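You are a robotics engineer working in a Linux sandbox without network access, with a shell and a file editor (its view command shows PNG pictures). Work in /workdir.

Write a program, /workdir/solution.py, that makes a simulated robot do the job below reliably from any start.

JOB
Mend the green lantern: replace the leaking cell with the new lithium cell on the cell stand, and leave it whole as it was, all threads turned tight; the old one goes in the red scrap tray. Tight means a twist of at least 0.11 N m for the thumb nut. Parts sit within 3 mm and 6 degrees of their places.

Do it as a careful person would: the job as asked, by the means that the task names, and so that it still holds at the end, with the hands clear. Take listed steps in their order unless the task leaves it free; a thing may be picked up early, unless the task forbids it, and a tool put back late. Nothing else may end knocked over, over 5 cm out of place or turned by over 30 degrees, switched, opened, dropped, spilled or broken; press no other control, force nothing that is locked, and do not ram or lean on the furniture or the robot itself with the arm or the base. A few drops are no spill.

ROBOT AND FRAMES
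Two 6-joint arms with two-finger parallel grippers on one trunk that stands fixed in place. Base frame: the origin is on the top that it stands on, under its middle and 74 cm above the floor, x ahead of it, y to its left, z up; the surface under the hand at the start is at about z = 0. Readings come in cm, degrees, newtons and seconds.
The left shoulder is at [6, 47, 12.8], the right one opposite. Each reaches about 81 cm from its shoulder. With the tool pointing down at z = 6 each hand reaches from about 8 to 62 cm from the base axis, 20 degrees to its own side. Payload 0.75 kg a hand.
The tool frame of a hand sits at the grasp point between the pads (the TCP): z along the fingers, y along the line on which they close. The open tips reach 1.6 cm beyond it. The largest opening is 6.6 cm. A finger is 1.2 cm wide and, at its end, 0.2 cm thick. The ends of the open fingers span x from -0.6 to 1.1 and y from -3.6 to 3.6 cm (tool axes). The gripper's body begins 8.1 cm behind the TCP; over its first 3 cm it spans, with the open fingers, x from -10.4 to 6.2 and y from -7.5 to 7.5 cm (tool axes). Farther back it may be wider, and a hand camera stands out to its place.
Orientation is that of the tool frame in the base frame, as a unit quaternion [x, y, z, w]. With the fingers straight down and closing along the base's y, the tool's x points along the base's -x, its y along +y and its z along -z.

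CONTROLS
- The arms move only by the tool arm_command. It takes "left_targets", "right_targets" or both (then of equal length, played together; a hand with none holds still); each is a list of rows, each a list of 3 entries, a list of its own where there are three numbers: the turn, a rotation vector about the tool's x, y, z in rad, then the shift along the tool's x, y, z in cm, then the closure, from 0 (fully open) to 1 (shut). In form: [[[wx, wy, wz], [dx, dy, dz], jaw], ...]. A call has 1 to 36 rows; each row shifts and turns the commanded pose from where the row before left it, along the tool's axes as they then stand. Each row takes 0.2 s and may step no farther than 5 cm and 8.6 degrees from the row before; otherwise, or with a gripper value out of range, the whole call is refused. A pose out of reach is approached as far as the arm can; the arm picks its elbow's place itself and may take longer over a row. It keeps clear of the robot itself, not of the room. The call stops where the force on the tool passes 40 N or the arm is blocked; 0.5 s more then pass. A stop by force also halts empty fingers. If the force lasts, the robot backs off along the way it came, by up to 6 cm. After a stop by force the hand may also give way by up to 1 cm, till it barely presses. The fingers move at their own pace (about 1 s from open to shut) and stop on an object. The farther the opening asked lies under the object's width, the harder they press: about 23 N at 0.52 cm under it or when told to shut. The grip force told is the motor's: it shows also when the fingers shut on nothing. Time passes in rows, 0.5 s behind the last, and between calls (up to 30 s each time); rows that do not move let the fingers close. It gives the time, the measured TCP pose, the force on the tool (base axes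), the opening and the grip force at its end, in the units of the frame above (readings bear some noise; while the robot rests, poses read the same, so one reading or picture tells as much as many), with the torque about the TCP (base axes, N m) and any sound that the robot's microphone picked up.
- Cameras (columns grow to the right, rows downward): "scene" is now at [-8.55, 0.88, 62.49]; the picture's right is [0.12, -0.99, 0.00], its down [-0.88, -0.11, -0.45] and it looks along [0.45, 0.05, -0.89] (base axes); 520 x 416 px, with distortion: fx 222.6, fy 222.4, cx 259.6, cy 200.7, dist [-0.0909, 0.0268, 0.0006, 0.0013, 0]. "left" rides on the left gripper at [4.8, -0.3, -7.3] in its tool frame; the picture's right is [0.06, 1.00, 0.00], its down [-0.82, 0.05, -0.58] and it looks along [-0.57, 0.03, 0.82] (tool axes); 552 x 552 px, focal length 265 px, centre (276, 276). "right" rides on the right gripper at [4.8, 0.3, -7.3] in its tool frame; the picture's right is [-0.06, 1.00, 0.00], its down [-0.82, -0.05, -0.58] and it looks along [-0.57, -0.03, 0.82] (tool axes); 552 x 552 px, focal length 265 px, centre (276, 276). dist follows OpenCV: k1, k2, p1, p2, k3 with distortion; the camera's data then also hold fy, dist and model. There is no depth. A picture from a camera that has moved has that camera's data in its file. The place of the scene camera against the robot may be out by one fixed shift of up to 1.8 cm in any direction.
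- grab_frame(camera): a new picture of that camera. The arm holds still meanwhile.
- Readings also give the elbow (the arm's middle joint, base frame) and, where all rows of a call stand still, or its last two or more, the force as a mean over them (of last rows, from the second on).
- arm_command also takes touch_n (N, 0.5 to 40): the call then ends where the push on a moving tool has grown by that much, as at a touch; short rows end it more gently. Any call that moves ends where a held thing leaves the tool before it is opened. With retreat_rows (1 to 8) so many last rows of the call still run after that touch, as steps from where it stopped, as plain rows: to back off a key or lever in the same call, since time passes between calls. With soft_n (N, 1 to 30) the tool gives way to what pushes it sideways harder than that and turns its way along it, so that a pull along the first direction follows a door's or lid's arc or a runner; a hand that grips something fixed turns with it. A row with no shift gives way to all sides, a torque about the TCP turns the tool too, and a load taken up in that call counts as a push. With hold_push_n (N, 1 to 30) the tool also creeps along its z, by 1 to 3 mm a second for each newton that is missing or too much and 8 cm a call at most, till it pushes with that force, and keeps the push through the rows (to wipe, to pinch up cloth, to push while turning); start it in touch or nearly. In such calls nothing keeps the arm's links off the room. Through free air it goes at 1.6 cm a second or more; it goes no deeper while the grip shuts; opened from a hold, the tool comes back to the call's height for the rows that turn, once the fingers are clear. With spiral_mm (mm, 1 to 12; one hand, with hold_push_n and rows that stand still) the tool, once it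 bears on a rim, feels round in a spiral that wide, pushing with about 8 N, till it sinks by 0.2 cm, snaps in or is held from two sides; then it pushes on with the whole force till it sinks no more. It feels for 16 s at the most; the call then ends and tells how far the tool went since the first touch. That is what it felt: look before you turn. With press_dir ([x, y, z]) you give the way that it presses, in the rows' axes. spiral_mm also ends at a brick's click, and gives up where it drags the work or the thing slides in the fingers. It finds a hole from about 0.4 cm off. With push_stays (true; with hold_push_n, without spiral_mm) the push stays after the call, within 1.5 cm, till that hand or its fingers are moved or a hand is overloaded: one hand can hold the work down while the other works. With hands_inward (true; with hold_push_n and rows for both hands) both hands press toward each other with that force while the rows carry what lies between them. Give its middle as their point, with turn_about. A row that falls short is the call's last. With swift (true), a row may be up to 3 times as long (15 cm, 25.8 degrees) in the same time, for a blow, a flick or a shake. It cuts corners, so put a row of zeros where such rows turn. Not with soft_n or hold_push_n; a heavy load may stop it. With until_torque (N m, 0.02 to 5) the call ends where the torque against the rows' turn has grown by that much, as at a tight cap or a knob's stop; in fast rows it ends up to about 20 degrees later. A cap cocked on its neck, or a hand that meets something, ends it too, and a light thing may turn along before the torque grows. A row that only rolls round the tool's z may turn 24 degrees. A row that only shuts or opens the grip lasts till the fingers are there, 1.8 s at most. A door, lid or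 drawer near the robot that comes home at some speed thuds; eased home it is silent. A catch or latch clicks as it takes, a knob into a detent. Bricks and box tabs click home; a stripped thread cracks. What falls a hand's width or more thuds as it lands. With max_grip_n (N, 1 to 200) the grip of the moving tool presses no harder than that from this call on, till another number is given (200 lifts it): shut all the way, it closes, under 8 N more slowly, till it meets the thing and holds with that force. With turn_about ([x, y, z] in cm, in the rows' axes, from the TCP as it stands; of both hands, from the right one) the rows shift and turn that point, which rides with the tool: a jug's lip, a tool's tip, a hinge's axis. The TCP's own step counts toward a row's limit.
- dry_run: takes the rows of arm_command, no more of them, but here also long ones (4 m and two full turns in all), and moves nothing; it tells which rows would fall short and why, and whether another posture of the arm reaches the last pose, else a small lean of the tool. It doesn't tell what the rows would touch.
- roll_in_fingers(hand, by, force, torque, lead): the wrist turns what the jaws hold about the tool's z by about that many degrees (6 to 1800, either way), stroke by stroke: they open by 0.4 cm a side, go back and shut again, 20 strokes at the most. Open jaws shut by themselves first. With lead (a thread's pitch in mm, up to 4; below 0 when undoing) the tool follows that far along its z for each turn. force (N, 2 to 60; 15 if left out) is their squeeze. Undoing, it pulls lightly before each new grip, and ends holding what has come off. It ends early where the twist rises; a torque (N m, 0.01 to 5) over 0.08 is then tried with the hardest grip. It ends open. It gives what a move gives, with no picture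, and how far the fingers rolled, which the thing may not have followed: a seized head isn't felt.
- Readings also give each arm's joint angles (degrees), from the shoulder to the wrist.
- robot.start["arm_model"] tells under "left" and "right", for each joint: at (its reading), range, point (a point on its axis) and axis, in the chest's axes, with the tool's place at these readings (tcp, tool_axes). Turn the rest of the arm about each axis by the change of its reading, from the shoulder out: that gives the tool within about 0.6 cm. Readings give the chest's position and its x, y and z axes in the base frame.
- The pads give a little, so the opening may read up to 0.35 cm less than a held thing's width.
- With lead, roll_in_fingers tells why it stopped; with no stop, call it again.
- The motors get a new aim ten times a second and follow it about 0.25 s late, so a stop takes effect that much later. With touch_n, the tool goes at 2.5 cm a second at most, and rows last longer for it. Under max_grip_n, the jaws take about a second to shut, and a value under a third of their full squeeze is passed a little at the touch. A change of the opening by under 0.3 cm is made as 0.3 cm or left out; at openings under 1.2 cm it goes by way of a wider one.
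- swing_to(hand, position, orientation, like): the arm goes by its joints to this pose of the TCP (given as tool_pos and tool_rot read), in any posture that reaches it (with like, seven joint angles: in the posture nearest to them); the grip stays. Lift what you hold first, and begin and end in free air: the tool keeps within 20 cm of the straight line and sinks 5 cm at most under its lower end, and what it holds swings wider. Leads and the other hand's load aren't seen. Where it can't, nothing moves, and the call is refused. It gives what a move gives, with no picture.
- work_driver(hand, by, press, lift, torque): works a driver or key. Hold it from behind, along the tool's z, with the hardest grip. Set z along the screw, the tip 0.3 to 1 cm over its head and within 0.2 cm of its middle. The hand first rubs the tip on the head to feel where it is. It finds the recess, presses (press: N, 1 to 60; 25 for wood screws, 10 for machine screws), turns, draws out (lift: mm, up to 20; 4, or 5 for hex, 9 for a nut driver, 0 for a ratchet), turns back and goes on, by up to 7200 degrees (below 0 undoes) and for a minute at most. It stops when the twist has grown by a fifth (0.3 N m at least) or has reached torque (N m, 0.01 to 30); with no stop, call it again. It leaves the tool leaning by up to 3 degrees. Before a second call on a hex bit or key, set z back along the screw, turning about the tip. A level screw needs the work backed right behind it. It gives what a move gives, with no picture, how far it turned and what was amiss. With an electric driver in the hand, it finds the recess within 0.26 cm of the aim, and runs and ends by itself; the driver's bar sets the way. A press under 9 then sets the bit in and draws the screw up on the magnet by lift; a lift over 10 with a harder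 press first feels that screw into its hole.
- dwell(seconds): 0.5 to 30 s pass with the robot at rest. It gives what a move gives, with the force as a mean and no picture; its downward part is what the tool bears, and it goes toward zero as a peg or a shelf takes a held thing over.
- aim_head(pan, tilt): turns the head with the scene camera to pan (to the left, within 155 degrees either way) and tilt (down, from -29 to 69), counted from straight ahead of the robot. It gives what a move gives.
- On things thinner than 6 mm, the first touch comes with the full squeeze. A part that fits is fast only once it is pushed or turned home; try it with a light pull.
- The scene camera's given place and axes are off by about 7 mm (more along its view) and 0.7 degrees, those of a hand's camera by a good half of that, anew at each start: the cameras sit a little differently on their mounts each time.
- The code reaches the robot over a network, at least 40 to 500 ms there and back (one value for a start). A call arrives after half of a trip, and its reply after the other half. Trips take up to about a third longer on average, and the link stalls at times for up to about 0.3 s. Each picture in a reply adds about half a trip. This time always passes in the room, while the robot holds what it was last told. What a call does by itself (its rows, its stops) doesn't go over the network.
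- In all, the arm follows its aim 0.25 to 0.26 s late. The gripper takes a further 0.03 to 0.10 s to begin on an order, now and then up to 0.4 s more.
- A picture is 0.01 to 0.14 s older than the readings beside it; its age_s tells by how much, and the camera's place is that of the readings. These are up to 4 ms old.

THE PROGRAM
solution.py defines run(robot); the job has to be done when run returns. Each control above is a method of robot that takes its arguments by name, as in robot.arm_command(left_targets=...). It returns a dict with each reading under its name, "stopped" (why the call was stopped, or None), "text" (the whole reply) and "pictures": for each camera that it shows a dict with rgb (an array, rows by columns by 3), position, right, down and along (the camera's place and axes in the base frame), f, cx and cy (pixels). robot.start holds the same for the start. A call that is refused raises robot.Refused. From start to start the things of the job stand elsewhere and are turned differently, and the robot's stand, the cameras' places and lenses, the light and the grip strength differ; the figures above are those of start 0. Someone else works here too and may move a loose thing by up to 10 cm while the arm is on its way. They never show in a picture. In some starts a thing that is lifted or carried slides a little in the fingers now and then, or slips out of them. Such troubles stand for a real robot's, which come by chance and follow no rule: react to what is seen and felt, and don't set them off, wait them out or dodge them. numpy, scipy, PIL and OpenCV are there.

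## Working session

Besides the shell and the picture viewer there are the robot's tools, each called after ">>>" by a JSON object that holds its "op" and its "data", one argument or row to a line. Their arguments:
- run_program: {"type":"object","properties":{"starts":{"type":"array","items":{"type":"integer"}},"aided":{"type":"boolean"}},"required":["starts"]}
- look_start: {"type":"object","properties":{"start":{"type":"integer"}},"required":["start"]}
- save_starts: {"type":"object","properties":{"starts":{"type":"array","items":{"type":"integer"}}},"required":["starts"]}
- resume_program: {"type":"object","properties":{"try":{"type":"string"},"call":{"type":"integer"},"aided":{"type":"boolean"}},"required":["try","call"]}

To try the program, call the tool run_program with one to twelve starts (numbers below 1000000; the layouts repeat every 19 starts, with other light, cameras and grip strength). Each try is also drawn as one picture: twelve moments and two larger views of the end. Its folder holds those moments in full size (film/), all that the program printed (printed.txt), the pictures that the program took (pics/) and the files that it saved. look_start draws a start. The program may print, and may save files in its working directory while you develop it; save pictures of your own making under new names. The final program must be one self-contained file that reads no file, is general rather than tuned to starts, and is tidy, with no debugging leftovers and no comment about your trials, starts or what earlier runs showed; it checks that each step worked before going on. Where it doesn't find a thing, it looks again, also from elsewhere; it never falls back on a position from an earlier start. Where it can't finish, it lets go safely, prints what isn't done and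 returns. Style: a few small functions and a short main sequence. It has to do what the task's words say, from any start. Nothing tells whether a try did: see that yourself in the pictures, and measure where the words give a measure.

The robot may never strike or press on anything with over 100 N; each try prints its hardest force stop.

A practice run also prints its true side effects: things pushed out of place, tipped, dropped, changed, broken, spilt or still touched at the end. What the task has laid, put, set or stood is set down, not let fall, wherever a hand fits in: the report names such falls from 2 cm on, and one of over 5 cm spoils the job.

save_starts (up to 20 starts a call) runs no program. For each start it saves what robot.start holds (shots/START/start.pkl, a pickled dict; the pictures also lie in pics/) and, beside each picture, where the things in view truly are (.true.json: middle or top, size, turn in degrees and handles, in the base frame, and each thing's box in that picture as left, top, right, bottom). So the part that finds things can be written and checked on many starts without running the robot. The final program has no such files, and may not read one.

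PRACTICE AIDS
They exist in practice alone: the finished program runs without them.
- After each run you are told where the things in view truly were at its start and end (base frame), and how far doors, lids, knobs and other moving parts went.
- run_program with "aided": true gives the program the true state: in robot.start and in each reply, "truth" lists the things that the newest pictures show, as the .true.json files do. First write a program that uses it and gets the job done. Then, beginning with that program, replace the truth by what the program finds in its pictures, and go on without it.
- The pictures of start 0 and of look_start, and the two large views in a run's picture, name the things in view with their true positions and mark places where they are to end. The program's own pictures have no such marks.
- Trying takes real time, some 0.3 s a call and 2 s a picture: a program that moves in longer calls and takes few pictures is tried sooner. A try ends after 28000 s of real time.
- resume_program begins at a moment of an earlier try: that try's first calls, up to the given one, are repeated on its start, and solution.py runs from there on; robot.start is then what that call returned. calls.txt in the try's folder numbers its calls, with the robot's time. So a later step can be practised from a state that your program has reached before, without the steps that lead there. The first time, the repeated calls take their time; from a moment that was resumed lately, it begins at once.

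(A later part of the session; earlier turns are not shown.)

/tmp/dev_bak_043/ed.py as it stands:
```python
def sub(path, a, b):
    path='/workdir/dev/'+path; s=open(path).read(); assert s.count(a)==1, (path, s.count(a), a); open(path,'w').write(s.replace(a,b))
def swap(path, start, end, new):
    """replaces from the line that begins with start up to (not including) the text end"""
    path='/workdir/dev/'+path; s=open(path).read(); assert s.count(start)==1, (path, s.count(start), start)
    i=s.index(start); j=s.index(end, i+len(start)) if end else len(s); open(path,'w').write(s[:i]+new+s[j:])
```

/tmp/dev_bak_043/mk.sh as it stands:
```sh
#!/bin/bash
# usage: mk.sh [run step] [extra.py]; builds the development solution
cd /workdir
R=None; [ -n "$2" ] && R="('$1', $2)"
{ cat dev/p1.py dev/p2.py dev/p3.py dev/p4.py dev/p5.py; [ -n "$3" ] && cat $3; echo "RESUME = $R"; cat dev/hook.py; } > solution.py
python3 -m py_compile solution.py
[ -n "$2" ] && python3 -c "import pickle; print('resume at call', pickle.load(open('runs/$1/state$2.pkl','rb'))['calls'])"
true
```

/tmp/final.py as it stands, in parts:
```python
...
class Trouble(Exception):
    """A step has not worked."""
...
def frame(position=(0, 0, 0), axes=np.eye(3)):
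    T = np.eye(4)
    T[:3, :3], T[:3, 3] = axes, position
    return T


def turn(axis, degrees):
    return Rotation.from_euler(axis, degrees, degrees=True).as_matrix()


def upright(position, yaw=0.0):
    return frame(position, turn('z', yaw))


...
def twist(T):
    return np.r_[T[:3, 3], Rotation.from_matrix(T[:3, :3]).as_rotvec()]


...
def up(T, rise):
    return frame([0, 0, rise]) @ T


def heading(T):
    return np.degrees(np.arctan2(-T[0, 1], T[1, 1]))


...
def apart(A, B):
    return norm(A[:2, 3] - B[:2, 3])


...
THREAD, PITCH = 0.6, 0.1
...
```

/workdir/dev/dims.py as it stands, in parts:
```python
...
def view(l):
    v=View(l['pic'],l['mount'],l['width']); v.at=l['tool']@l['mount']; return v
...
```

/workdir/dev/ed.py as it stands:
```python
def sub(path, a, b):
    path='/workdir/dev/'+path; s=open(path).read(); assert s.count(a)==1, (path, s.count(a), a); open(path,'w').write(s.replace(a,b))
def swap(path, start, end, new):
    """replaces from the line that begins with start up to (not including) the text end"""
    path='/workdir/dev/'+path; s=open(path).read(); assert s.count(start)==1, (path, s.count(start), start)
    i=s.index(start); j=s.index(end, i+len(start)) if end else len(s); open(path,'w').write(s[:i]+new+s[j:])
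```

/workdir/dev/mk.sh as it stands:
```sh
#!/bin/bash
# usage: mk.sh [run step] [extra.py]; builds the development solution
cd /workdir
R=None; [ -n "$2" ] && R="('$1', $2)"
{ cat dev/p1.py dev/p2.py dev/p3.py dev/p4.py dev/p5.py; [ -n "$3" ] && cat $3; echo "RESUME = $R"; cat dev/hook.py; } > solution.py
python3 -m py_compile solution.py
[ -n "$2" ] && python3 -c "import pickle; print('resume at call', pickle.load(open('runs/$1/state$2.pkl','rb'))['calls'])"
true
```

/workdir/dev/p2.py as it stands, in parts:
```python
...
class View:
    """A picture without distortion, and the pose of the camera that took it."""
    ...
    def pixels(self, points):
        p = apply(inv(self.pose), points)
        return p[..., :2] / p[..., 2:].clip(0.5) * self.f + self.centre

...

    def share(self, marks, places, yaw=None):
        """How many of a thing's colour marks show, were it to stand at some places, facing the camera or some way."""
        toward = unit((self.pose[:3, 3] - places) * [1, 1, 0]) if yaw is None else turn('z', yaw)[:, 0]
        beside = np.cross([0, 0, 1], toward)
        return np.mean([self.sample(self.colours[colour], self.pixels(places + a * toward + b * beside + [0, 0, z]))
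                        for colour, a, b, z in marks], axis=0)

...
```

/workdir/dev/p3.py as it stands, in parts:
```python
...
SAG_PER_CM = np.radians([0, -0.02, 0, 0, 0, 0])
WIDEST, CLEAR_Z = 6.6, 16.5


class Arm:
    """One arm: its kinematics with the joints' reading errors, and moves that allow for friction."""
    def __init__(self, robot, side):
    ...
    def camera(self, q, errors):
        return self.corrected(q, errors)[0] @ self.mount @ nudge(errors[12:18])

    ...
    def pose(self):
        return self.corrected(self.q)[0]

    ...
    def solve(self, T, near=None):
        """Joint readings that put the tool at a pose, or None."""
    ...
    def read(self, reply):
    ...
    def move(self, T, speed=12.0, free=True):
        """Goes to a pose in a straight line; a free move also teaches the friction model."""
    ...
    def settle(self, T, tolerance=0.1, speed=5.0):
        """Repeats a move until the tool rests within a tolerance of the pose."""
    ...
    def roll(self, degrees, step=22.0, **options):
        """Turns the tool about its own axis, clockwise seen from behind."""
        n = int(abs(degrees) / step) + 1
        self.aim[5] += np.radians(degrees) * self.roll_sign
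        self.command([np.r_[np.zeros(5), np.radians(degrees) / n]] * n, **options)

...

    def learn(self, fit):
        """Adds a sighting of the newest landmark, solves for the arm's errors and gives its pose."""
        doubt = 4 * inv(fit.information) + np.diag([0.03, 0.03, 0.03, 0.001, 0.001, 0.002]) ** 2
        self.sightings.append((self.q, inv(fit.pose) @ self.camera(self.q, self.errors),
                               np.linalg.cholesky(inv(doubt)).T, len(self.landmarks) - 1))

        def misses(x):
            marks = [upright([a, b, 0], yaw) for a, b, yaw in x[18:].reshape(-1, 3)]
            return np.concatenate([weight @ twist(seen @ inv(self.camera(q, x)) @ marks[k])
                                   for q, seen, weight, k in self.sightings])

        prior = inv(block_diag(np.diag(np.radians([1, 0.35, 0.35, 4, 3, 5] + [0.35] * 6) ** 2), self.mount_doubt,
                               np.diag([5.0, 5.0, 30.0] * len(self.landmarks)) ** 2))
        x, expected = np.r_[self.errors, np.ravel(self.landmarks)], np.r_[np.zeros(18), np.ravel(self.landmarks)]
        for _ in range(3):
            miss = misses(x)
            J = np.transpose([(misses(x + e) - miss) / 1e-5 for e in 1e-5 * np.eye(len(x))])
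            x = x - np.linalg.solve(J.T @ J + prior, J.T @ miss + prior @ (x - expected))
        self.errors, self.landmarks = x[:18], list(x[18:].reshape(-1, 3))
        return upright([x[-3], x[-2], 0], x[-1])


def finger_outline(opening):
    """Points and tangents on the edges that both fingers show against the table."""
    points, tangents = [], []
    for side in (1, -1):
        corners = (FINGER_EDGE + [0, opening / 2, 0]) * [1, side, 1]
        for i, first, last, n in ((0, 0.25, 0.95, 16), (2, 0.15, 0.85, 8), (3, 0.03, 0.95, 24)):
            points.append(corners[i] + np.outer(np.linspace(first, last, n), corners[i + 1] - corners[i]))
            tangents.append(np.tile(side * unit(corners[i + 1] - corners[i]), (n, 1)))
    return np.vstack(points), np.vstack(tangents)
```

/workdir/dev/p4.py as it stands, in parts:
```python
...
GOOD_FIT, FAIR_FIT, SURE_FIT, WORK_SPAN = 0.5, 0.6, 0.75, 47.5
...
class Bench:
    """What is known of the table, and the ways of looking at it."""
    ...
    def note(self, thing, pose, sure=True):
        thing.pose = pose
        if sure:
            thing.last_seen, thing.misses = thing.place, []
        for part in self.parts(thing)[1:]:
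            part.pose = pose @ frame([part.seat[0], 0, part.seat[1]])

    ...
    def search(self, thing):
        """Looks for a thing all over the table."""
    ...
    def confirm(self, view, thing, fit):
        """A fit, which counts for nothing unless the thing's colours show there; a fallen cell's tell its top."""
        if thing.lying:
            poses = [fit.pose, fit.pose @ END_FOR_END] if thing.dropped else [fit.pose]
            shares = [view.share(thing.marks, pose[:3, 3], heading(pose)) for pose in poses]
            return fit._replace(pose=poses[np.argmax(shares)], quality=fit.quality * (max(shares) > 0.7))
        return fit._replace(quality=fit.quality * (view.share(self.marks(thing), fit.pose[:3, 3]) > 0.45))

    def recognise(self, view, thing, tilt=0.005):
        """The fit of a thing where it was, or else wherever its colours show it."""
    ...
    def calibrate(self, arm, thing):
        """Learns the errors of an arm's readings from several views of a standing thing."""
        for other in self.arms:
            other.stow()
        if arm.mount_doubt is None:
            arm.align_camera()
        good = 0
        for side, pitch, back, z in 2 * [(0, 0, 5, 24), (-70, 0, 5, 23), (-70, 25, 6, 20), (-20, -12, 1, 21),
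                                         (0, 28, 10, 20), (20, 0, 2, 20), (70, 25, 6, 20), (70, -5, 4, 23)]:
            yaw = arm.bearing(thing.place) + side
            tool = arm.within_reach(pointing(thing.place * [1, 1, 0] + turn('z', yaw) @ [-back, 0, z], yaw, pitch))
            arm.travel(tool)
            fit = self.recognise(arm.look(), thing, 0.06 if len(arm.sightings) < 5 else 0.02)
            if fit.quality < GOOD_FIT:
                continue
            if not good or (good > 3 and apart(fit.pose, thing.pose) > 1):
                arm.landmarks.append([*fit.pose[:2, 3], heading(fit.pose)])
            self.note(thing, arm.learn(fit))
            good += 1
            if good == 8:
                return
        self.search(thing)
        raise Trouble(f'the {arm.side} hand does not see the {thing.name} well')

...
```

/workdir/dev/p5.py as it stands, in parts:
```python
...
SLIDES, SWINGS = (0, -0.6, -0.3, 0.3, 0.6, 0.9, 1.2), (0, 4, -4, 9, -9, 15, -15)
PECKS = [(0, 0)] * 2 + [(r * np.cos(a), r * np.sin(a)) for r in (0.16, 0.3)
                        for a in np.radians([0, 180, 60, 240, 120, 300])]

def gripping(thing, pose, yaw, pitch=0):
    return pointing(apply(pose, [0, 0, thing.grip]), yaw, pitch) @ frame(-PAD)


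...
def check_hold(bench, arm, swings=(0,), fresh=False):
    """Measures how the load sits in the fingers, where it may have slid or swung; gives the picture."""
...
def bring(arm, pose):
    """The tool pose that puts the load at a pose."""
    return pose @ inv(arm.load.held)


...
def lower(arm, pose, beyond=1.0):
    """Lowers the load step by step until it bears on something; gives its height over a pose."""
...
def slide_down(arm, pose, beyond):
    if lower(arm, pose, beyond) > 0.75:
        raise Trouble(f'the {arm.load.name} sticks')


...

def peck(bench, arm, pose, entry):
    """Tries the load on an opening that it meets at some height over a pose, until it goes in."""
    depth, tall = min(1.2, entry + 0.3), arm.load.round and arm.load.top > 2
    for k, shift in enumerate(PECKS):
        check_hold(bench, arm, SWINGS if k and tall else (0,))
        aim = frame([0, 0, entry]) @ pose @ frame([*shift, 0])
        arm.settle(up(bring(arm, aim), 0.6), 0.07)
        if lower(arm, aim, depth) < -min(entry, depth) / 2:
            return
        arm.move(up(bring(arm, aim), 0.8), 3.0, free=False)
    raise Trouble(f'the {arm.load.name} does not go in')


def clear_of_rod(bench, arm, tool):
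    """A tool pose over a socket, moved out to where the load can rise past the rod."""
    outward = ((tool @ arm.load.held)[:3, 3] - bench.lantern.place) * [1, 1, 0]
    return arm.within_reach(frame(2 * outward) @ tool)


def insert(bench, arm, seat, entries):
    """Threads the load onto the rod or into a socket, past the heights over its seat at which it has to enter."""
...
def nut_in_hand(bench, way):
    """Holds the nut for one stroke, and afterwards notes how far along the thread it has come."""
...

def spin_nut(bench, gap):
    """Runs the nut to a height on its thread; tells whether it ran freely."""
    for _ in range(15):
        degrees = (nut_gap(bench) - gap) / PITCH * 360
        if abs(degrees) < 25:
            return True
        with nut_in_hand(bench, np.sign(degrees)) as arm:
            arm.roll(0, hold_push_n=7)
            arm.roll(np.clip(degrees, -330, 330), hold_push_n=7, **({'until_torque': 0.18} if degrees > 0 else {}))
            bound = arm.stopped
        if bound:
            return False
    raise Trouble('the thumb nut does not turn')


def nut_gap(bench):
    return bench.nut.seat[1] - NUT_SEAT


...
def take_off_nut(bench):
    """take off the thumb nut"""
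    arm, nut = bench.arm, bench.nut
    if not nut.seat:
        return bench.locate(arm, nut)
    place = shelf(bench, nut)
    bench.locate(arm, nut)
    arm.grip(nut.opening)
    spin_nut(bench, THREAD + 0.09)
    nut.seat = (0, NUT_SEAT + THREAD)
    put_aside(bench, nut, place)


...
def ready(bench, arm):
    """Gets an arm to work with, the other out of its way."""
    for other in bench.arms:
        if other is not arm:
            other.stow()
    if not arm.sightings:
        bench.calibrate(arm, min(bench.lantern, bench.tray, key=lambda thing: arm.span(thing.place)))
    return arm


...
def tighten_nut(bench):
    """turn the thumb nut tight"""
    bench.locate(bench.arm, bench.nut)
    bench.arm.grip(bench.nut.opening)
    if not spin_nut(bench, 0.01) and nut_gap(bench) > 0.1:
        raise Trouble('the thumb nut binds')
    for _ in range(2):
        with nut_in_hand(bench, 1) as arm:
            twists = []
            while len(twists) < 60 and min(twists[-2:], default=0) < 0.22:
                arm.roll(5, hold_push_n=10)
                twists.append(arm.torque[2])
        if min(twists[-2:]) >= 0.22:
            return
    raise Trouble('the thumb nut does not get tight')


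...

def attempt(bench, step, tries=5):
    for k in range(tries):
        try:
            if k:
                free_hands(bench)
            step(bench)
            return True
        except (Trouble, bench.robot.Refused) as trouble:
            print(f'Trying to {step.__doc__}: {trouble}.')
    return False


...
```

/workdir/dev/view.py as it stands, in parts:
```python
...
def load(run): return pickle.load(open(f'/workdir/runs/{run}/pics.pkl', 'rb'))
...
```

```bash
cd /workdir && python3 - <<'EOF'
import sys; sys.path.insert(0,'dev')
from ed import sub, swap
sub('p2.py', """    def share(self, marks, places, yaw=None):
""", """    def share(self, marks, places, yaw=None, axis=np.array([0, 0, 1])):
""")
sub('p2.py', "self.pixels(places + a * toward + b * beside + [0, 0, z]))", "self.pixels(places + a * toward + b * beside + z * axis))")
sub('p4.py', """        return fit._replace(quality=fit.quality * (view.share(self.marks(thing), fit.pose[:3, 3]) > 0.45))
""", """        share = view.share(self.marks(thing), fit.pose[:3, 3], axis=fit.pose[:3, 2])
        return fit._replace(quality=fit.quality * (share > 0.45))
""")
swap('p3.py', "    def learn(self, fit):", "\n\ndef finger_outline", '''    def learn(self, fit):
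        """Adds a sighting of the newest landmark, drops those that disagree, and gives the landmark's pose."""
        doubt = 4 * inv(fit.information) + np.diag([0.03, 0.03, 0.03, 0.001, 0.001, 0.002]) ** 2
        self.sightings.append((self.q, inv(fit.pose) @ self.camera(self.q, self.errors),
                               np.linalg.cholesky(inv(doubt)).T, len(self.landmarks) - 1))
        while max(misfits := self.adjust()) > STRAY and len(self.sightings) > 3:
            del self.sightings[misfits.argmax()]
        x, y, yaw = self.landmarks[-1]
        return upright([x, y, 0], yaw)

    def adjust(self):
        """Solves for the arm's errors and the landmarks; gives each sighting's misfit in standard deviations."""
        def misses(x):
            marks = [upright([a, b, 0], yaw) for a, b, yaw in x[18:].reshape(-1, 3)]
            return np.concatenate([weight @ twist(seen @ inv(self.camera(q, x)) @ marks[k])
                                   for q, seen, weight, k in self.sightings])

        prior = inv(block_diag(np.diag(np.radians([1, 0.35, 0.35, 4, 3, 5] + [0.35] * 6) ** 2), self.mount_doubt,
                               np.diag([5.0, 5.0, 30.0] * len(self.landmarks)) ** 2))
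        x, expected = np.r_[self.errors, np.ravel(self.landmarks)], np.r_[np.zeros(18), np.ravel(self.landmarks)]
        for _ in range(3):
            miss = misses(x)
            J = np.transpose([(misses(x + e) - miss) / 1e-5 for e in 1e-5 * np.eye(len(x))])
            x = x - np.linalg.solve(J.T @ J + prior, J.T @ miss + prior @ (x - expected))
        self.errors, self.landmarks = x[:18], list(x[18:].reshape(-1, 3))
        return norm(misses(x).reshape(-1, 6), axis=1)
''')
sub('p3.py', """WIDEST, CLEAR_Z = 6.6, 16.5
""", """STRAY = 10      # the misfit from which a sighting is taken for a false one
WIDEST, CLEAR_Z = 6.6, 16.5
""")
EOF
cat > dev/t52.py <<'EOF'
# replays the first calibration of past runs on their saved pictures, with the present code
import sys, os, re, glob, pickle, numpy as np
from multiprocessing import Pool
src = sys.argv[1]
for p in ('p1','p2','p3','p4'): exec(open(f'{src}/{p}.py').read())
np.set_printoptions(suppress=True, linewidth=200, precision=2)
cv2.setNumThreads(1)
def one(d):
    st = pickle.load(open(d + '/state1.pkl', 'rb')); P = pickle.load(open(d + '/pics.pkl', 'rb'))
    a = Arm.__new__(Arm); vars(a).update(st['arms'][st['arm']]); old = list(a.sightings)
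    if len(old) != 8: return None
    pics = [p for p in P[2:] if p['call'] <= st['calls'] and p['fits']]
    if len(pics) != 8: return None
    a.errors, a.sightings, a.landmarks, a.load = np.zeros(18), [], [], None
    b = Bench.__new__(Bench); Arm0 = globals()['Arm']
    globals()['Arm'] = lambda r, s: a; b.__init__(None); globals()['Arm'] = Arm0
    b.note(b.lantern, pics[0]['fits'][0]['guesses'][0], sure=False); good = 0; qs = []
    for p, s in zip(pics, old):
        a.q = s[0]
        v = View(dict(rgb=cv2.imdecode(p['rgb'], 1), f=p['f'], cx=276, cy=276), a.camera(a.q, a.errors))
        v.clear = np.unpackbits(p['clear'])[:v.clear.size].reshape(v.clear.shape)
        fit = b.recognise(v, b.lantern, 0.06 if len(a.sightings) < 5 else 0.02); qs.append(fit.quality)
        if fit.quality < GOOD_FIT: continue
        if not good or (good > 3 and apart(fit.pose, b.lantern.pose) > 1): a.landmarks.append([*fit.pose[:2, 3], heading(fit.pose)])
        b.note(b.lantern, a.learn(fit)); good += 1
    r = a.adjust() if hasattr(a, 'adjust') else np.zeros(1)
    return os.path.basename(d), good, len(a.sightings), len(a.landmarks), r.max(), np.degrees(a.errors[11]), min(qs), np.array(qs)
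ds = [d for pat in sys.argv[2:] for d in sorted(glob.glob(f'/workdir/runs/{pat}')) if os.path.exists(d + '/state1.pkl') and os.path.exists(d + '/state0.pkl')]
with Pool(os.cpu_count()) as pool: R = [r for r in pool.map(one, ds) if r]
print(len(R), 'max misfit pct', np.percentile([r[4] for r in R], [50, 90, 100]), 'slope', np.percentile([abs(r[5]) for r in R], [50, 90, 100]), 'min q', np.percentile([r[6] for r in R], [0, 5, 25, 50]))
for r in R:
    if r[1] < 8 or r[2] < 8 or r[3] > 1 or abs(r[5]) > 0.25 or r[6] < 0.6: print('%s good %d kept %d marks %d worst %.1f slope %.2f minq %.2f' % r[:7], r[7])
EOF
nproc; time OMP_NUM_THREADS=1 OPENBLAS_NUM_THREADS=1 python3 dev/t52.py dev '044_*' '030_start42' '034_start64' '031_start53' '038_start89' '026_start28' '023_start7' '040_start109' '041_*'
```

```text
2
20 max misfit pct [2.21 4.17 6.33] slope [0.04 0.1  0.12] min q [0.54 0.6  0.68 0.71]
044_start1007 good 8 kept 7 marks 1 worst 2.7 slope 0.02 minq 0.54 [0.54 0.81 0.85 0.76 0.78 0.77 0.78 0.76]
034_start64 good 8 kept 7 marks 1 worst 2.1 slope 0.06 minq 0.71 [0.82 0.75 0.71 0.72 0.76 0.74 0.82 0.87]
031_start53 good 8 kept 7 marks 1 worst 1.4 slope -0.12 minq 0.70 [0.73 0.81 0.8  0.7  0.88 0.79 0.82 0.79]
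038_start89 good 8 kept 7 marks 1 worst 1.5 slope 0.04 minq 0.78 [0.88 0.85 0.81 0.78 0.8  0.87 0.88 0.84]
023_start7 good 8 kept 7 marks 1 worst 1.8 slope -0.05 minq 0.67 [0.76 0.75 0.74 0.67 0.75 0.73 0.84 0.86]
040_start109 good 8 kept 7 marks 1 worst 1.4 slope 0.04 minq 0.60 [0.6  0.84 0.8  0.93 0.8  0.78 0.8  0.8 ]
real	0m53.131s
user	1m35.990s
sys	0m1.146s
```

```bash
cd /workdir && python3 - <<'EOF'
import glob,re,collections,os
import numpy as np
C=collections.Counter(); ex=[]; D=[]
for d in sorted(glob.glob('runs/03[0-7]_start*')+glob.glob('runs/04[124]_start*')):
    if not os.path.exists(d+'/log.txt'): continue
    step=None;n=collections.Counter(); ly=None; dy=None
    for l in open(d+'/log.txt'):
        if '=== step' in l:
            step=l.split()[3]
        m=re.search(r'pinpoint .* yaw (\S+)',l)
        if m: ly=float(m[1])
        m=re.search(r'hold (cover|new cell|thumb nut) .* z (\S+) w',l)
        if m and step in('fit_cover','fit_new_cell','fit_nut'):
            z=float(m[2])
            key=('spigot' if 5<z<6.2 else 'rod' if 12<z<13.6 else None) if m[1]=='cover' else ('socket' if 5<z<6.5 else None) if m[1]=='new cell' else ('nut' if 15.3<z<16.45 else None)
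            if key: n[key]+=1
            y=re.search(r'yaw (\S+)',l)
            if key=='spigot' and n[key]==1 and y and ly is not None: dy=(float(y[1])-ly+90)%180-90
    for k,v in n.items(): C[k,min(v,6)]+=1
    if dy is not None: D.append((dy,n['spigot']))
    if max(n.values(),default=0)>2: ex.append((d[5:],dict(n),dy))
print(sorted(C.items())); print(*ex,sep='\n'); print(sorted(collections.Counter((a,min(b,3)) for a,b in D).items()))
EOF
```

```text
[]

[]
```

```bash
cd /workdir && python3 - <<'EOF'
import glob,re,collections,os
import numpy as np
C=collections.Counter(); ex=[]; D=[]
for d in sorted(glob.glob('runs/03[0-7]_start*')+glob.glob('runs/04[124]_start*')):
    if not os.path.exists(d+'/log.txt'): continue
    step=None;n=collections.Counter(); ly=None; dy=None
    for l in open(d+'/log.txt'):
        l=' '.join(l.split())
        if '=== step' in l:
            step=l.split()[4]
        m=re.search(r'pinpoint .* yaw (\S+)',l)
        if m: ly=float(m[1])
        m=re.search(r'hold (cover|new cell|thumb nut) .* z (\S+) w',l)
        if m and step in('fit_cover','fit_new_cell','fit_nut'):
            z=float(m[2])
            key=('spigot' if 5<z<6.2 else 'rod' if 12<z<13.6 else None) if m[1]=='cover' else ('socket' if 5<z<6.5 else None) if m[1]=='new cell' else ('nut' if 15.3<z<16.45 else None)
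            if key: n[key]+=1
            y=re.search(r'yaw (\S+)',l)
            if key=='spigot' and n[key]==1 and y and ly is not None: dy=(float(y[1])-ly+90)%180-90
    for k,v in n.items(): C[k,min(v,6)]+=1
    if dy is not None: D.append((dy,n['spigot']))
    if max(n.values(),default=0)>2: ex.append((d[5:],dict(n),dy))
print(sorted(C.items())); print(*ex,sep='\n'); print(sorted(collections.Counter((a,min(b,3)) for a,b in D).items()))
EOF
```

```text
[(('nut', 1), 30), (('nut', 2), 32), (('nut', 3), 2), (('rod', 1), 67), (('rod', 2), 8), (('rod', 3), 1), (('rod', 4), 1), (('socket', 1), 71), (('socket', 2), 6), (('spigot', 1), 62), (('spigot', 2), 11), (('spigot', 3), 2), (('spigot', 4), 2), (('spigot', 6), 1)]
('031_start41', {'socket': 2, 'rod': 1, 'spigot': 2, 'nut': 3}, 0.0)
('032_start45', {'socket': 1, 'rod': 1, 'spigot': 4, 'nut': 1}, 0.0)
('032_start53', {'socket': 1, 'spigot': 4, 'nut': 1}, 1.0)
('032_start56', {'socket': 1, 'rod': 1, 'spigot': 3, 'nut': 3}, 0.0)
('035_start77', {'socket': 1, 'rod': 1, 'spigot': 3, 'nut': 2}, 0.0)
('041_start128', {'socket': 1, 'rod': 4, 'spigot': 1, 'nut': 1}, 0.0)
('044_start1011', {'socket': 1, 'rod': 3, 'spigot': 45}, 2.0)
[((-1.0, 1), 1), ((0.0, 1), 51), ((0.0, 2), 8), ((0.0, 3), 3), ((1.0, 1), 10), ((1.0, 2), 2), ((1.0, 3), 1), ((2.0, 3), 1), ((32.0, 2), 1)]
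```

```bash
cd /workdir && python3 - <<'EOF'
import sys; sys.path.insert(0,'dev')
from ed import sub, swap
swap('p5.py', "PECKS = [", "\n\ndef gripping", '''NEAR_PECKS, FAR_PECKS = ([frame(turn('z', a) @ [r, 0, 0]) for a in (0, 180, 60, 240, 120, 300)] for r in (0.16, 0.3))
TURNED_PECKS = [upright([0, 0, 0], yaw) for yaw in (2, -2, 4, -4, 6, -6)]
''')
swap('p5.py', "def peck(bench", "\n\ndef clear_of_rod", '''def peck(bench, arm, pose, entry):
    """Tries the load on an opening that it meets at some height over a pose; gives the pose at which it goes in."""
    depth, tall = min(1.2, entry + 0.3), arm.load.round and arm.load.top > 2
    for k, change in enumerate([frame()] * 2 + NEAR_PECKS + ([] if arm.load.round else TURNED_PECKS) + FAR_PECKS):
        check_hold(bench, arm, SWINGS if k and tall else (0,))
        aim = up(pose @ change, entry)
        arm.settle(up(bring(arm, aim), 0.6), 0.07)
        if lower(arm, aim, depth) < -min(entry, depth) / 2:
            return pose @ change
        arm.move(up(bring(arm, aim), 0.8), 3.0, free=False)
    raise Trouble(f'the {arm.load.name} does not go in')
''')
sub('p5.py', """        peck(bench, arm, pose, entry)
    slide_down(arm, pose, 0.6)
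""", """        found = peck(bench, arm, pose, entry)
    slide_down(arm, found, 0.6)
""")
swap('p5.py', "def spin_nut(bench", "\n\ndef nut_gap", '''def spin_nut(bench, gap, way):
    """Runs the nut down (way 1) or up (way -1) to a height on its thread; tells whether it ran freely."""
    for _ in range(15):
        degrees = way * (nut_gap(bench) - gap) / PITCH * 360
        if degrees < 25:
            return True
        with nut_in_hand(bench, way) as arm:
            arm.roll(0, hold_push_n=7)
            arm.roll(way * min(degrees, 330), hold_push_n=7, **({'until_torque': 0.18} if way > 0 else {}))
            bound = arm.stopped
        if bound:
            return False
    raise Trouble('the thumb nut does not turn')
''')
sub('p5.py', "spin_nut(bench, THREAD + 0.09)", "spin_nut(bench, THREAD + 0.09, -1)")
sub('p5.py', "spin_nut(bench, 0.01)", "spin_nut(bench, 0.01, 1)")
sub('p4.py', """        good = 0
        for side, pitch""", """        known = len(arm.sightings)
        for side, pitch""")
sub('p4.py', """            if not good or (good > 3 and apart(fit.pose, thing.pose) > 1):
""", """            if len(arm.sightings) <= known or (len(arm.sightings) > 3 and apart(fit.pose, thing.pose) > 1):
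""")
sub('p4.py', """            good += 1
            if good == 8:
""", """            if len(arm.sightings) == known + 8:
""")
EOF
awk 'length>120{print FILENAME": "FNR": "$0}' dev/p?.py; sed -n '/def calibrate/,/def pinpoint/p' dev/p4.py; dev/mk.sh
```

```text
    def calibrate(self, arm, thing):
        """Learns the errors of an arm's readings from several views of a standing thing."""
        for other in self.arms:
            other.stow()
        if arm.mount_doubt is None:
            arm.align_camera()
        known = len(arm.sightings)
        for side, pitch, back, z in 2 * [(0, 0, 5, 24), (-70, 0, 5, 23), (-70, 25, 6, 20), (-20, -12, 1, 21),
                                         (0, 28, 10, 20), (20, 0, 2, 20), (70, 25, 6, 20), (70, -5, 4, 23)]:
            yaw = arm.bearing(thing.place) + side
            tool = arm.within_reach(pointing(thing.place * [1, 1, 0] + turn('z', yaw) @ [-back, 0, z], yaw, pitch))
            arm.travel(tool)
            fit = self.recognise(arm.look(), thing, 0.06 if len(arm.sightings) < 5 else 0.02)
            if fit.quality < GOOD_FIT:
                continue
            if len(arm.sightings) <= known or (len(arm.sightings) > 3 and apart(fit.pose, thing.pose) > 1):
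                arm.landmarks.append([*fit.pose[:2, 3], heading(fit.pose)])
            self.note(thing, arm.learn(fit))
            if len(arm.sightings) == known + 8:
                return
        self.search(thing)
        raise Trouble(f'the {arm.side} hand does not see the {thing.name} well')

    def pinpoint(self, arm, point):
```

```bash
cd /workdir && python3 - <<'EOF'
import sys; sys.path.insert(0,'dev')
from ed import sub
sub('p5.py', "    if not arm.sightings:\n", "    if len(arm.sightings) < 6:\n")
sub('p5.py', "def attempt(bench, step, tries=5):", "def attempt(bench, step, tries=6):")
EOF
dev/mk.sh && cp -r dev /tmp/dev_bak_050
```

```text
(no output)
```

>>> {"op": "run_program", "data": {
  "starts": [1011,153,154,157,158,159,160,161,162,163],
  "aided": true
}}

```text
start 1011: the program ran to its end; ended at 646 s after 332 calls; force stops 0; side effects: none; picture: runs/050_start1011/film.png
truly, at the start (base frame, cm): lantern base middle [31.5, 8.9, 7.6], turned -136.0 degrees; lithium cell middle [29.8, 16.8, 3.3], turned -18.0 degrees; cell cover middle [31.5, 8.9, 5.9], turned -136.0 degrees; reflector disc middle [31.5, 8.9, 8.1], turned -136.0 degrees; diode tower middle [31.5, 8.9, 10.3], turned -136.0 degrees; lantern globe middle [31.5, 8.9, 10.1], turned -136.0 degrees; lantern hood middle [31.5, 8.9, 13.0], turned -136.0 degrees; thumb nut middle [31.5, 8.9, 14.8], turned -136.0 degrees; red scrap tray top [32.5, -25.0, 0.4], turned -90.0 degrees; cell stand middle [32.0, 25.0, 1.0], turned -90.0 degrees; travel adapter middle [45.0, 12.0, 2.3], turned -82.0 degrees; scrap tray middle [32.5, -25.0, 1.4], turned -90.0 degrees; leaflet middle [59.0, -5.3, 13.3], turned -92.0 degrees
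truly, at the end (base frame, cm): lantern base middle [31.6, 8.6, 7.6], turned -134.0 degrees; lithium cell middle [29.8, 16.8, 3.3], turned -18.0 degrees; cell cover middle [31.5, 8.6, 6.5], turned -125.0 degrees; reflector disc middle [29.8, 8.1, 10.4], turned -136.0 degrees; diode tower middle [41.4, 17.7, 1.0], turned -53.0 degrees; lantern globe middle [29.9, 7.9, 10.7], turned -97.0 degrees; lantern hood middle [40.7, 5.5, 1.0], turned 118.0 degrees; thumb nut middle [23.7, 20.7, 0.8], turned -158.0 degrees; red scrap tray top [32.5, -25.0, 0.4], turned -90.0 degrees; light bulb middle [25.0, -48.0, 2.9], turned -8.0 degrees; cell stand middle [32.0, 25.2, 1.0], turned -89.0 degrees; scrap tray middle [32.5, -25.0, 1.4], turned -90.0 degrees; travel adapter middle [45.4, 12.0, 2.3], turned -79.0 degrees
Trying to lift off the cover with all that stands on it: the cover has slipped from the fingers.
Trying to lift off the cover with all that stands on it: the cover is nowhere to be seen.
Trying to lift off the cover with all that stands on it: the cover is nowhere to be seen.
Trying to lift off the cover with all that stands on it: the cover is nowhere to be seen.
Trying to lift off the cover with all that stands on it: the cover is nowhere to be seen.
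Trying to lift off the cover with all that stands on it: the cover is nowhere to be seen.
Not done: lift off the cover with all that stands on it; find the leaking cell; put the leaking cell in the tray; put the new cell in the lantern; put the cover back with all that stands on it; put back what has come off the cover; put the thumb nut on the rod; turn the thumb nut tight; stand the lantern where it was.

start 153: the program ran to its end; ended at 1341 s after 702 calls; force stops 0; side effects: none; picture: runs/050_start153/film.png
truly, at the start (base frame, cm): lantern base middle [26.8, 8.4, 7.6], turned -51.0 degrees; lithium cell middle [24.6, 18.1, 3.3], turned -48.0 degrees; cell cover middle [26.8, 8.4, 5.9], turned -51.0 degrees; reflector disc middle [26.8, 8.4, 8.1], turned -51.0 degrees; diode tower middle [26.8, 8.4, 10.3], turned -51.0 degrees; lantern globe middle [26.8, 8.4, 10.1], turned -51.0 degrees; lantern hood middle [26.8, 8.4, 13.0], turned -51.0 degrees; thumb nut middle [26.8, 8.4, 14.8], turned -51.0 degrees; red scrap tray top [34.0, -9.5, 0.4], turned 58.0 degrees; cell stand middle [32.0, 25.0, 1.0], turned -90.0 degrees; scrap tray middle [34.0, -9.5, 1.4], turned 58.0 degrees; travel adapter middle [45.0, 12.0, 2.3], turned -82.0 degrees; leaflet middle [60.3, 11.9, 13.3], turned -86.0 degrees
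truly, at the end (base frame, cm): lantern base middle [26.8, 8.5, 7.6], turned -50.0 degrees; cell cover middle [26.8, 8.5, 5.9], turned -50.0 degrees; reflector disc middle [26.9, 8.5, 8.1], turned -49.0 degrees; lantern globe middle [26.9, 8.5, 10.1], turned -50.0 degrees; lantern hood middle [26.8, 8.4, 13.0], turned -50.0 degrees; thumb nut middle [26.8, 8.5, 14.8], turned -131.0 degrees; leaking cell middle [31.8, -11.8, 3.7], turned 78.0 degrees; red scrap tray top [34.0, -9.5, 0.4], turned 59.0 degrees; light bulb middle [25.0, -48.0, 2.9], turned -8.0 degrees; cell stand middle [32.0, 25.0, 1.0], turned -90.0 degrees; travel adapter middle [45.0, 12.0, 2.3], turned -82.0 degrees; scrap tray middle [34.0, -9.5, 1.4], turned 59.0 degrees
The lantern is mended.

start 154: the program ran to its end; ended at 1711 s after 870 calls; force stops 0; side effects: none; picture: runs/050_start154/film.png
truly, at the start (base frame, cm): lantern base middle [32.6, 1.9, 7.6], turned -78.0 degrees; lithium cell middle [28.1, 12.1, 3.3], turned -43.0 degrees; cell cover middle [32.6, 1.9, 5.9], turned -78.0 degrees; reflector disc middle [32.6, 1.9, 8.1], turned -78.0 degrees; diode tower middle [32.6, 1.9, 10.3], turned -78.0 degrees; lantern globe middle [32.6, 1.9, 10.1], turned -78.0 degrees; lantern hood middle [32.6, 1.9, 13.0], turned -78.0 degrees; thumb nut middle [32.6, 1.9, 14.8], turned -78.0 degrees; red scrap tray top [32.5, -25.0, 0.4], turned -90.0 degrees; travel adapter middle [45.0, 12.0, 2.3], turned -82.0 degrees; scrap tray middle [32.5, -25.0, 1.4], turned -90.0 degrees; cell stand middle [32.0, 25.0, 1.0], turned -90.0 degrees; leaflet middle [60.2, -3.1, 13.3], turned -89.0 degrees; light bulb middle [25.0, -48.0, 2.9], turned -8.0 degrees
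truly, at the end (base frame, cm): lantern base middle [32.6, 2.0, 7.6], turned -78.0 degrees; cell cover middle [32.5, 2.0, 5.9], turned -78.0 degrees; reflector disc middle [32.5, 2.0, 8.1], turned -76.0 degrees; lantern globe middle [32.5, 2.1, 10.1], turned -78.0 degrees; lantern hood middle [32.5, 2.0, 13.0], turned -77.0 degrees; thumb nut middle [32.6, 2.0, 14.8], turned 176.0 degrees; leaking cell middle [31.7, -27.6, 3.7], turned 85.0 degrees; red scrap tray top [32.5, -25.0, 0.4], turned -90.0 degrees; light bulb middle [25.0, -48.0, 2.9], turned -8.0 degrees; cell stand middle [32.0, 25.0, 1.0], turned -90.0 degrees; scrap tray middle [32.5, -25.0, 1.4], turned -90.0 degrees; travel adapter middle [45.0, 12.0, 2.3], turned -82.0 degrees
Trying to put the new cell in the lantern: the new cell sticks.
The lantern is mended.

start 157: the program ran to its end; ended at 1212 s after 655 calls; force stops 0; side effects: none; picture: runs/050_start157/film.png
truly, at the start (base frame, cm): lantern base middle [26.3, -6.7, 7.6], turned -95.0 degrees; lithium cell middle [34.4, -13.9, 3.3], turned 84.0 degrees; cell cover middle [26.3, -6.7, 5.9], turned -95.0 degrees; reflector disc middle [26.3, -6.7, 8.1], turned -95.0 degrees; diode tower middle [26.3, -6.7, 10.3], turned -95.0 degrees; lantern globe middle [26.3, -6.7, 10.1], turned -95.0 degrees; lantern hood middle [26.3, -6.7, 13.0], turned -95.0 degrees; thumb nut middle [26.3, -6.7, 14.8], turned -95.0 degrees; red scrap tray top [32.5, -30.0, 0.4], turned -90.0 degrees; scrap tray middle [32.5, -30.0, 1.4], turned -90.0 degrees; light bulb middle [25.0, -53.0, 2.9], turned -8.0 degrees; cell stand middle [32.0, 20.0, 1.0], turned -90.0 degrees
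truly, at the end (base frame, cm): lantern base middle [26.3, -6.7, 7.6], turned -95.0 degrees; cell cover middle [26.2, -6.8, 5.9], turned -95.0 degrees; reflector disc middle [26.2, -6.8, 8.1], turned -97.0 degrees; lantern globe middle [26.2, -6.7, 10.1], turned -96.0 degrees; lantern hood middle [26.3, -6.8, 13.0], turned -96.0 degrees; thumb nut middle [26.3, -6.7, 14.8], turned -175.0 degrees; leaking cell middle [31.5, -33.1, 3.7], turned -151.0 degrees; red scrap tray top [32.5, -30.0, 0.4], turned -90.0 degrees; light bulb middle [25.0, -53.0, 2.9], turned -8.0 degrees; scrap tray middle [32.5, -30.0, 1.4], turned -90.0 degrees; cell stand middle [32.0, 20.0, 1.0], turned -90.0 degrees
Trying to put the leaking cell in the tray: the leaking cell has slipped from the fingers.
The lantern is mended.

start 158: the program ran to its end; ended at 1527 s after 698 calls; force stops 0; side effects: none; picture: runs/050_start158/film.png
truly, at the start (base frame, cm): lantern base middle [11.5, 18.7, 7.6], turned -147.0 degrees; lithium cell middle [31.0, 23.3, 3.3], turned -91.0 degrees; cell cover middle [11.5, 18.7, 5.9], turned -147.0 degrees; reflector disc middle [11.5, 18.7, 8.1], turned -147.0 degrees; lantern globe middle [11.5, 18.7, 10.1], turned -147.0 degrees; lantern hood middle [11.5, 18.7, 13.0], turned -147.0 degrees; thumb nut middle [11.5, 18.7, 14.8], turned -147.0 degrees; red scrap tray top [35.0, -5.0, 0.4], turned 131.0 degrees; light bulb middle [25.0, -48.0, 2.9], turned -8.0 degrees; cell stand middle [29.4, 27.4, 1.0], turned -125.0 degrees
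truly, at the end (base frame, cm): lantern base middle [11.5, 18.6, 7.6], turned -147.0 degrees; cell cover middle [11.6, 18.7, 5.9], turned -147.0 degrees; reflector disc middle [11.5, 18.6, 8.1], turned -146.0 degrees; lantern globe middle [11.6, 18.7, 10.1], turned -147.0 degrees; lantern hood middle [11.6, 18.6, 13.0], turned -146.0 degrees; thumb nut middle [11.5, 18.6, 14.8], turned 81.0 degrees; leaking cell middle [36.6, -7.3, 3.7], turned 102.0 degrees; red scrap tray top [35.0, -5.0, 0.4], turned 131.0 degrees; light bulb middle [25.0, -48.0, 2.9], turned -8.0 degrees; cell stand middle [29.4, 27.4, 1.0], turned -125.0 degrees; travel adapter middle [45.0, 12.0, 2.3], turned -82.0 degrees
The lantern is mended.

start 159: the program ran to its end; ended at 1503 s after 734 calls; force stops 0; side effects: none; picture: runs/050_start159/film.png
truly, at the start (base frame, cm): lantern base middle [16.7, 0.4, 7.6], turned -174.0 degrees; lithium cell middle [38.0, 9.0, 3.3], turned -138.0 degrees; cell cover middle [16.7, 0.4, 5.9], turned -174.0 degrees; reflector disc middle [16.7, 0.4, 8.1], turned -174.0 degrees; lantern globe middle [16.7, 0.4, 10.1], turned -174.0 degrees; lantern hood middle [16.7, 0.4, 13.0], turned -174.0 degrees; thumb nut middle [16.7, 0.4, 14.8], turned -174.0 degrees; red scrap tray top [32.9, -15.6, 0.4], turned 141.0 degrees; cell stand middle [32.0, 15.0, 1.0], turned -90.0 degrees; scrap tray middle [32.9, -15.6, 1.4], turned 141.0 degrees; travel adapter middle [45.0, 2.0, 2.3], turned -82.0 degrees; leaflet middle [60.1, -12.6, 13.3], turned -91.0 degrees
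truly, at the end (base frame, cm): lantern base middle [17.3, 1.1, 7.6], turned -173.0 degrees; cell cover middle [17.4, 1.2, 5.9], turned -173.0 degrees; reflector disc middle [17.4, 1.1, 8.1], turned -174.0 degrees; lantern globe middle [17.4, 1.2, 10.1], turned -173.0 degrees; lantern hood middle [17.4, 1.2, 13.0], turned -173.0 degrees; thumb nut middle [17.3, 1.1, 14.8], turned 129.0 degrees; leaking cell middle [31.3, -15.0, 3.7], turned 104.0 degrees; red scrap tray top [32.9, -15.6, 0.4], turned 141.0 degrees; light bulb middle [25.0, -58.0, 2.9], turned -8.0 degrees; scrap tray middle [32.9, -15.6, 1.4], turned 141.0 degrees; cell stand middle [32.0, 15.0, 1.0], turned -90.0 degrees
Trying to take off the thumb nut: the thumb nut has slipped from the fingers.
The lantern is mended.

start 160: the program ran to its end; ended at 1309 s after 666 calls; force stops 0; side effects: none; picture: runs/050_start160/film.png
truly, at the start (base frame, cm): lantern base middle [26.8, -6.0, 7.6], turned -148.0 degrees; lithium cell middle [46.1, 6.7, 3.3], turned -128.0 degrees; cell cover middle [26.8, -6.0, 5.9], turned -148.0 degrees; reflector disc middle [26.8, -6.0, 8.1], turned -148.0 degrees; lantern globe middle [26.8, -6.0, 10.1], turned -148.0 degrees; lantern hood middle [26.8, -6.0, 13.0], turned -148.0 degrees; thumb nut middle [26.8, -6.0, 14.8], turned -148.0 degrees; red scrap tray top [32.5, -25.0, 0.4], turned -90.0 degrees; travel adapter middle [45.0, 12.0, 2.3], turned -82.0 degrees; cell stand middle [32.0, 25.0, 1.0], turned -90.0 degrees; scrap tray middle [32.5, -25.0, 1.4], turned -90.0 degrees; leaflet middle [61.4, 3.5, 13.3], turned -91.0 degrees; light bulb middle [25.0, -48.0, 2.9], turned -8.0 degrees
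truly, at the end (base frame, cm): lantern base middle [27.3, -5.5, 7.6], turned -151.0 degrees; lithium cell middle [29.2, -4.4, 3.8], turned -151.0 degrees; lithium cell middle [25.4, -6.4, 3.8], turned 152.0 degrees; cell cover middle [27.3, -5.4, 5.9], turned -151.0 degrees; reflector disc middle [27.3, -5.4, 8.1], turned -152.0 degrees; diode tower middle [27.3, -5.4, 10.2], turned -152.0 degrees; lantern globe middle [27.3, -5.4, 10.1], turned -151.0 degrees; lantern hood middle [27.3, -5.4, 13.0], turned -151.0 degrees; thumb nut middle [27.3, -5.5, 14.8], turned 69.0 degrees; leaking cell middle [31.3, -28.0, 3.7], turned -143.0 degrees; red scrap tray top [32.5, -25.0, 0.4], turned -90.0 degrees; light bulb middle [25.0, -48.0, 2.9], turned -8.0 degrees; cell stand middle [32.0, 25.0, 1.0], turned -90.0 degrees; scrap tray middle [32.5, -25.0, 1.4], turned -90.0 degrees; travel adapter middle [45.0, 12.0, 2.3], turned -82.0 degrees
The lantern is mended.

start 161: the program ran to its end; ended at 1595 s after 786 calls; force stops 0; side effects: none; picture: runs/050_start161/film.png
truly, at the start (base frame, cm): lantern base middle [38.0, 0.8, 7.6], turned -23.0 degrees; lithium cell middle [25.7, 10.4, 3.3], turned -54.0 degrees; cell cover middle [38.0, 0.8, 5.9], turned -23.0 degrees; reflector disc middle [38.0, 0.8, 8.1], turned -23.0 degrees; diode tower middle [38.0, 0.8, 10.3], turned -23.0 degrees; lantern globe middle [38.0, 0.8, 10.1], turned -23.0 degrees; lantern hood middle [38.0, 0.8, 13.0], turned -23.0 degrees; thumb nut middle [38.0, 0.8, 14.8], turned -23.0 degrees; red scrap tray top [32.5, -20.0, 0.4], turned -90.0 degrees; scrap tray middle [32.5, -20.0, 1.4], turned -90.0 degrees; travel adapter middle [45.0, 17.0, 2.3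], turned -82.0 degrees; light bulb middle [25.0, -43.0, 2.9], turned -8.0 degrees; cell stand middle [32.0, 30.0, 1.0], turned -90.0 degrees; leaflet middle [59.5, 10.8, 13.3], turned -88.0 degrees
truly, at the end (base frame, cm): lantern base middle [38.1, 0.8, 7.6], turned -23.0 degrees; cell cover middle [38.1, 0.7, 5.9], turned -23.0 degrees; reflector disc middle [38.0, 0.8, 8.1], turned -24.0 degrees; lantern globe middle [38.0, 0.7, 10.1], turned -22.0 degrees; lantern hood middle [38.0, 0.8, 13.0], turned -22.0 degrees; thumb nut middle [38.1, 0.8, 14.8], turned -78.0 degrees; leaking cell middle [31.5, -22.6, 3.7], turned 92.0 degrees; red scrap tray top [32.5, -20.0, 0.4], turned -90.0 degrees; light bulb middle [25.0, -43.0, 2.9], turned -8.0 degrees; cell stand middle [32.0, 30.0, 1.0], turned -90.0 degrees; scrap tray middle [32.5, -20.0, 1.4], turned -90.0 degrees; travel adapter middle [45.0, 17.0, 2.3], turned -82.0 degrees
The lantern is mended.

start 162: the program ran to its end; ended at 1204 s after 609 calls; force stops 0; side effects: none; picture: runs/050_start162/film.png
truly, at the start (base frame, cm): lantern base middle [35.9, 13.0, 7.6], turned -105.0 degrees; lithium cell middle [31.6, 21.4, 3.3], turned -51.0 degrees; cell cover middle [35.9, 13.0, 5.9], turned -105.0 degrees; reflector disc middle [35.9, 13.0, 8.1], turned -105.0 degrees; lantern globe middle [35.9, 13.0, 10.1], turned -105.0 degrees; lantern hood middle [35.9, 13.0, 13.0], turned -105.0 degrees; thumb nut middle [35.9, 13.0, 14.8], turned -105.0 degrees; red scrap tray top [36.3, -0.5, 0.4], turned 5.0 degrees; light bulb middle [25.0, -43.0, 2.9], turned -8.0 degrees; cell stand middle [32.0, 30.0, 1.0], turned -90.0 degrees; travel adapter middle [45.0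, 17.0, 2.3], turned -82.0 degrees; scrap tray middle [36.3, -0.5, 1.4], turned 5.0 degrees
truly, at the end (base frame, cm): lantern base middle [37.7, 11.9, 7.6], turned -106.0 degrees; cell cover middle [37.8, 11.9, 5.9], turned -106.0 degrees; reflector disc middle [37.8, 12.0, 8.1], turned -104.0 degrees; diode tower middle [37.8, 11.9, 10.2], turned -106.0 degrees; lantern globe middle [37.9, 11.9, 10.1], turned -106.0 degrees; lantern hood middle [37.8, 11.9, 13.0], turned -105.0 degrees; thumb nut middle [37.7, 11.9, 14.8], turned -167.0 degrees; leaking cell middle [33.1, 0.3, 3.7], turned 146.0 degrees; light bulb middle [25.0, -43.0, 2.9], turned -8.0 degrees; cell stand middle [32.0, 30.0, 1.0], turned -90.0 degrees; travel adapter middle [45.0, 17.0, 2.3], turned -82.0 degrees
Trying to put the thumb nut on the rod: the thumb nut has moved.
The lantern is mended.

start 163: the program ran to its end; ended at 1458 s after 778 calls; force stops 0; side effects: none; picture: runs/050_start163/film.png
truly, at the start (base frame, cm): lantern base middle [31.9, 3.2, 7.6], turned -103.0 degrees; lithium cell middle [19.8, 1.7, 3.3], turned -132.0 degrees; cell cover middle [31.9, 3.2, 5.9], turned -103.0 degrees; reflector disc middle [31.9, 3.2, 8.1], turned -103.0 degrees; diode tower middle [31.9, 3.2, 10.3], turned -103.0 degrees; lantern globe middle [31.9, 3.2, 10.1], turned -103.0 degrees; lantern hood middle [31.9, 3.2, 13.0], turned -103.0 degrees; thumb nut middle [31.9, 3.2, 14.8], turned -103.0 degrees; red scrap tray top [32.5, -25.0, 0.4], turned -90.0 degrees; travel adapter middle [45.0, 12.0, 2.3], turned -82.0 degrees; cell stand middle [32.0, 25.0, 1.0], turned -90.0 degrees; scrap tray middle [32.5, -25.0, 1.4], turned -90.0 degrees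; leaflet middle [58.9, 1.3, 13.3], turned -91.0 degrees
truly, at the end (base frame, cm): lantern base middle [32.0, 3.2, 7.6], turned -104.0 degrees; cell cover middle [32.0, 3.2, 5.9], turned -104.0 degrees; reflector disc middle [32.1, 3.2, 8.1], turned -103.0 degrees; lantern globe middle [32.1, 3.1, 10.1], turned -103.0 degrees; lantern hood middle [32.1, 3.1, 13.0], turned -103.0 degrees; thumb nut middle [32.0, 3.2, 14.8], turned 137.0 degrees; leaking cell middle [31.7, -27.9, 3.7], turned 62.0 degrees; red scrap tray top [32.5, -25.0, 0.4], turned -90.0 degrees; light bulb middle [25.0, -48.0, 2.9], turned -8.0 degrees; scrap tray middle [32.5, -25.0, 1.4], turned -90.0 degrees; cell stand middle [32.0, 25.0, 1.0], turned -90.0 degrees; travel adapter middle [45.0, 12.0, 2.3], turned -82.0 degrees
The lantern is mended.
```

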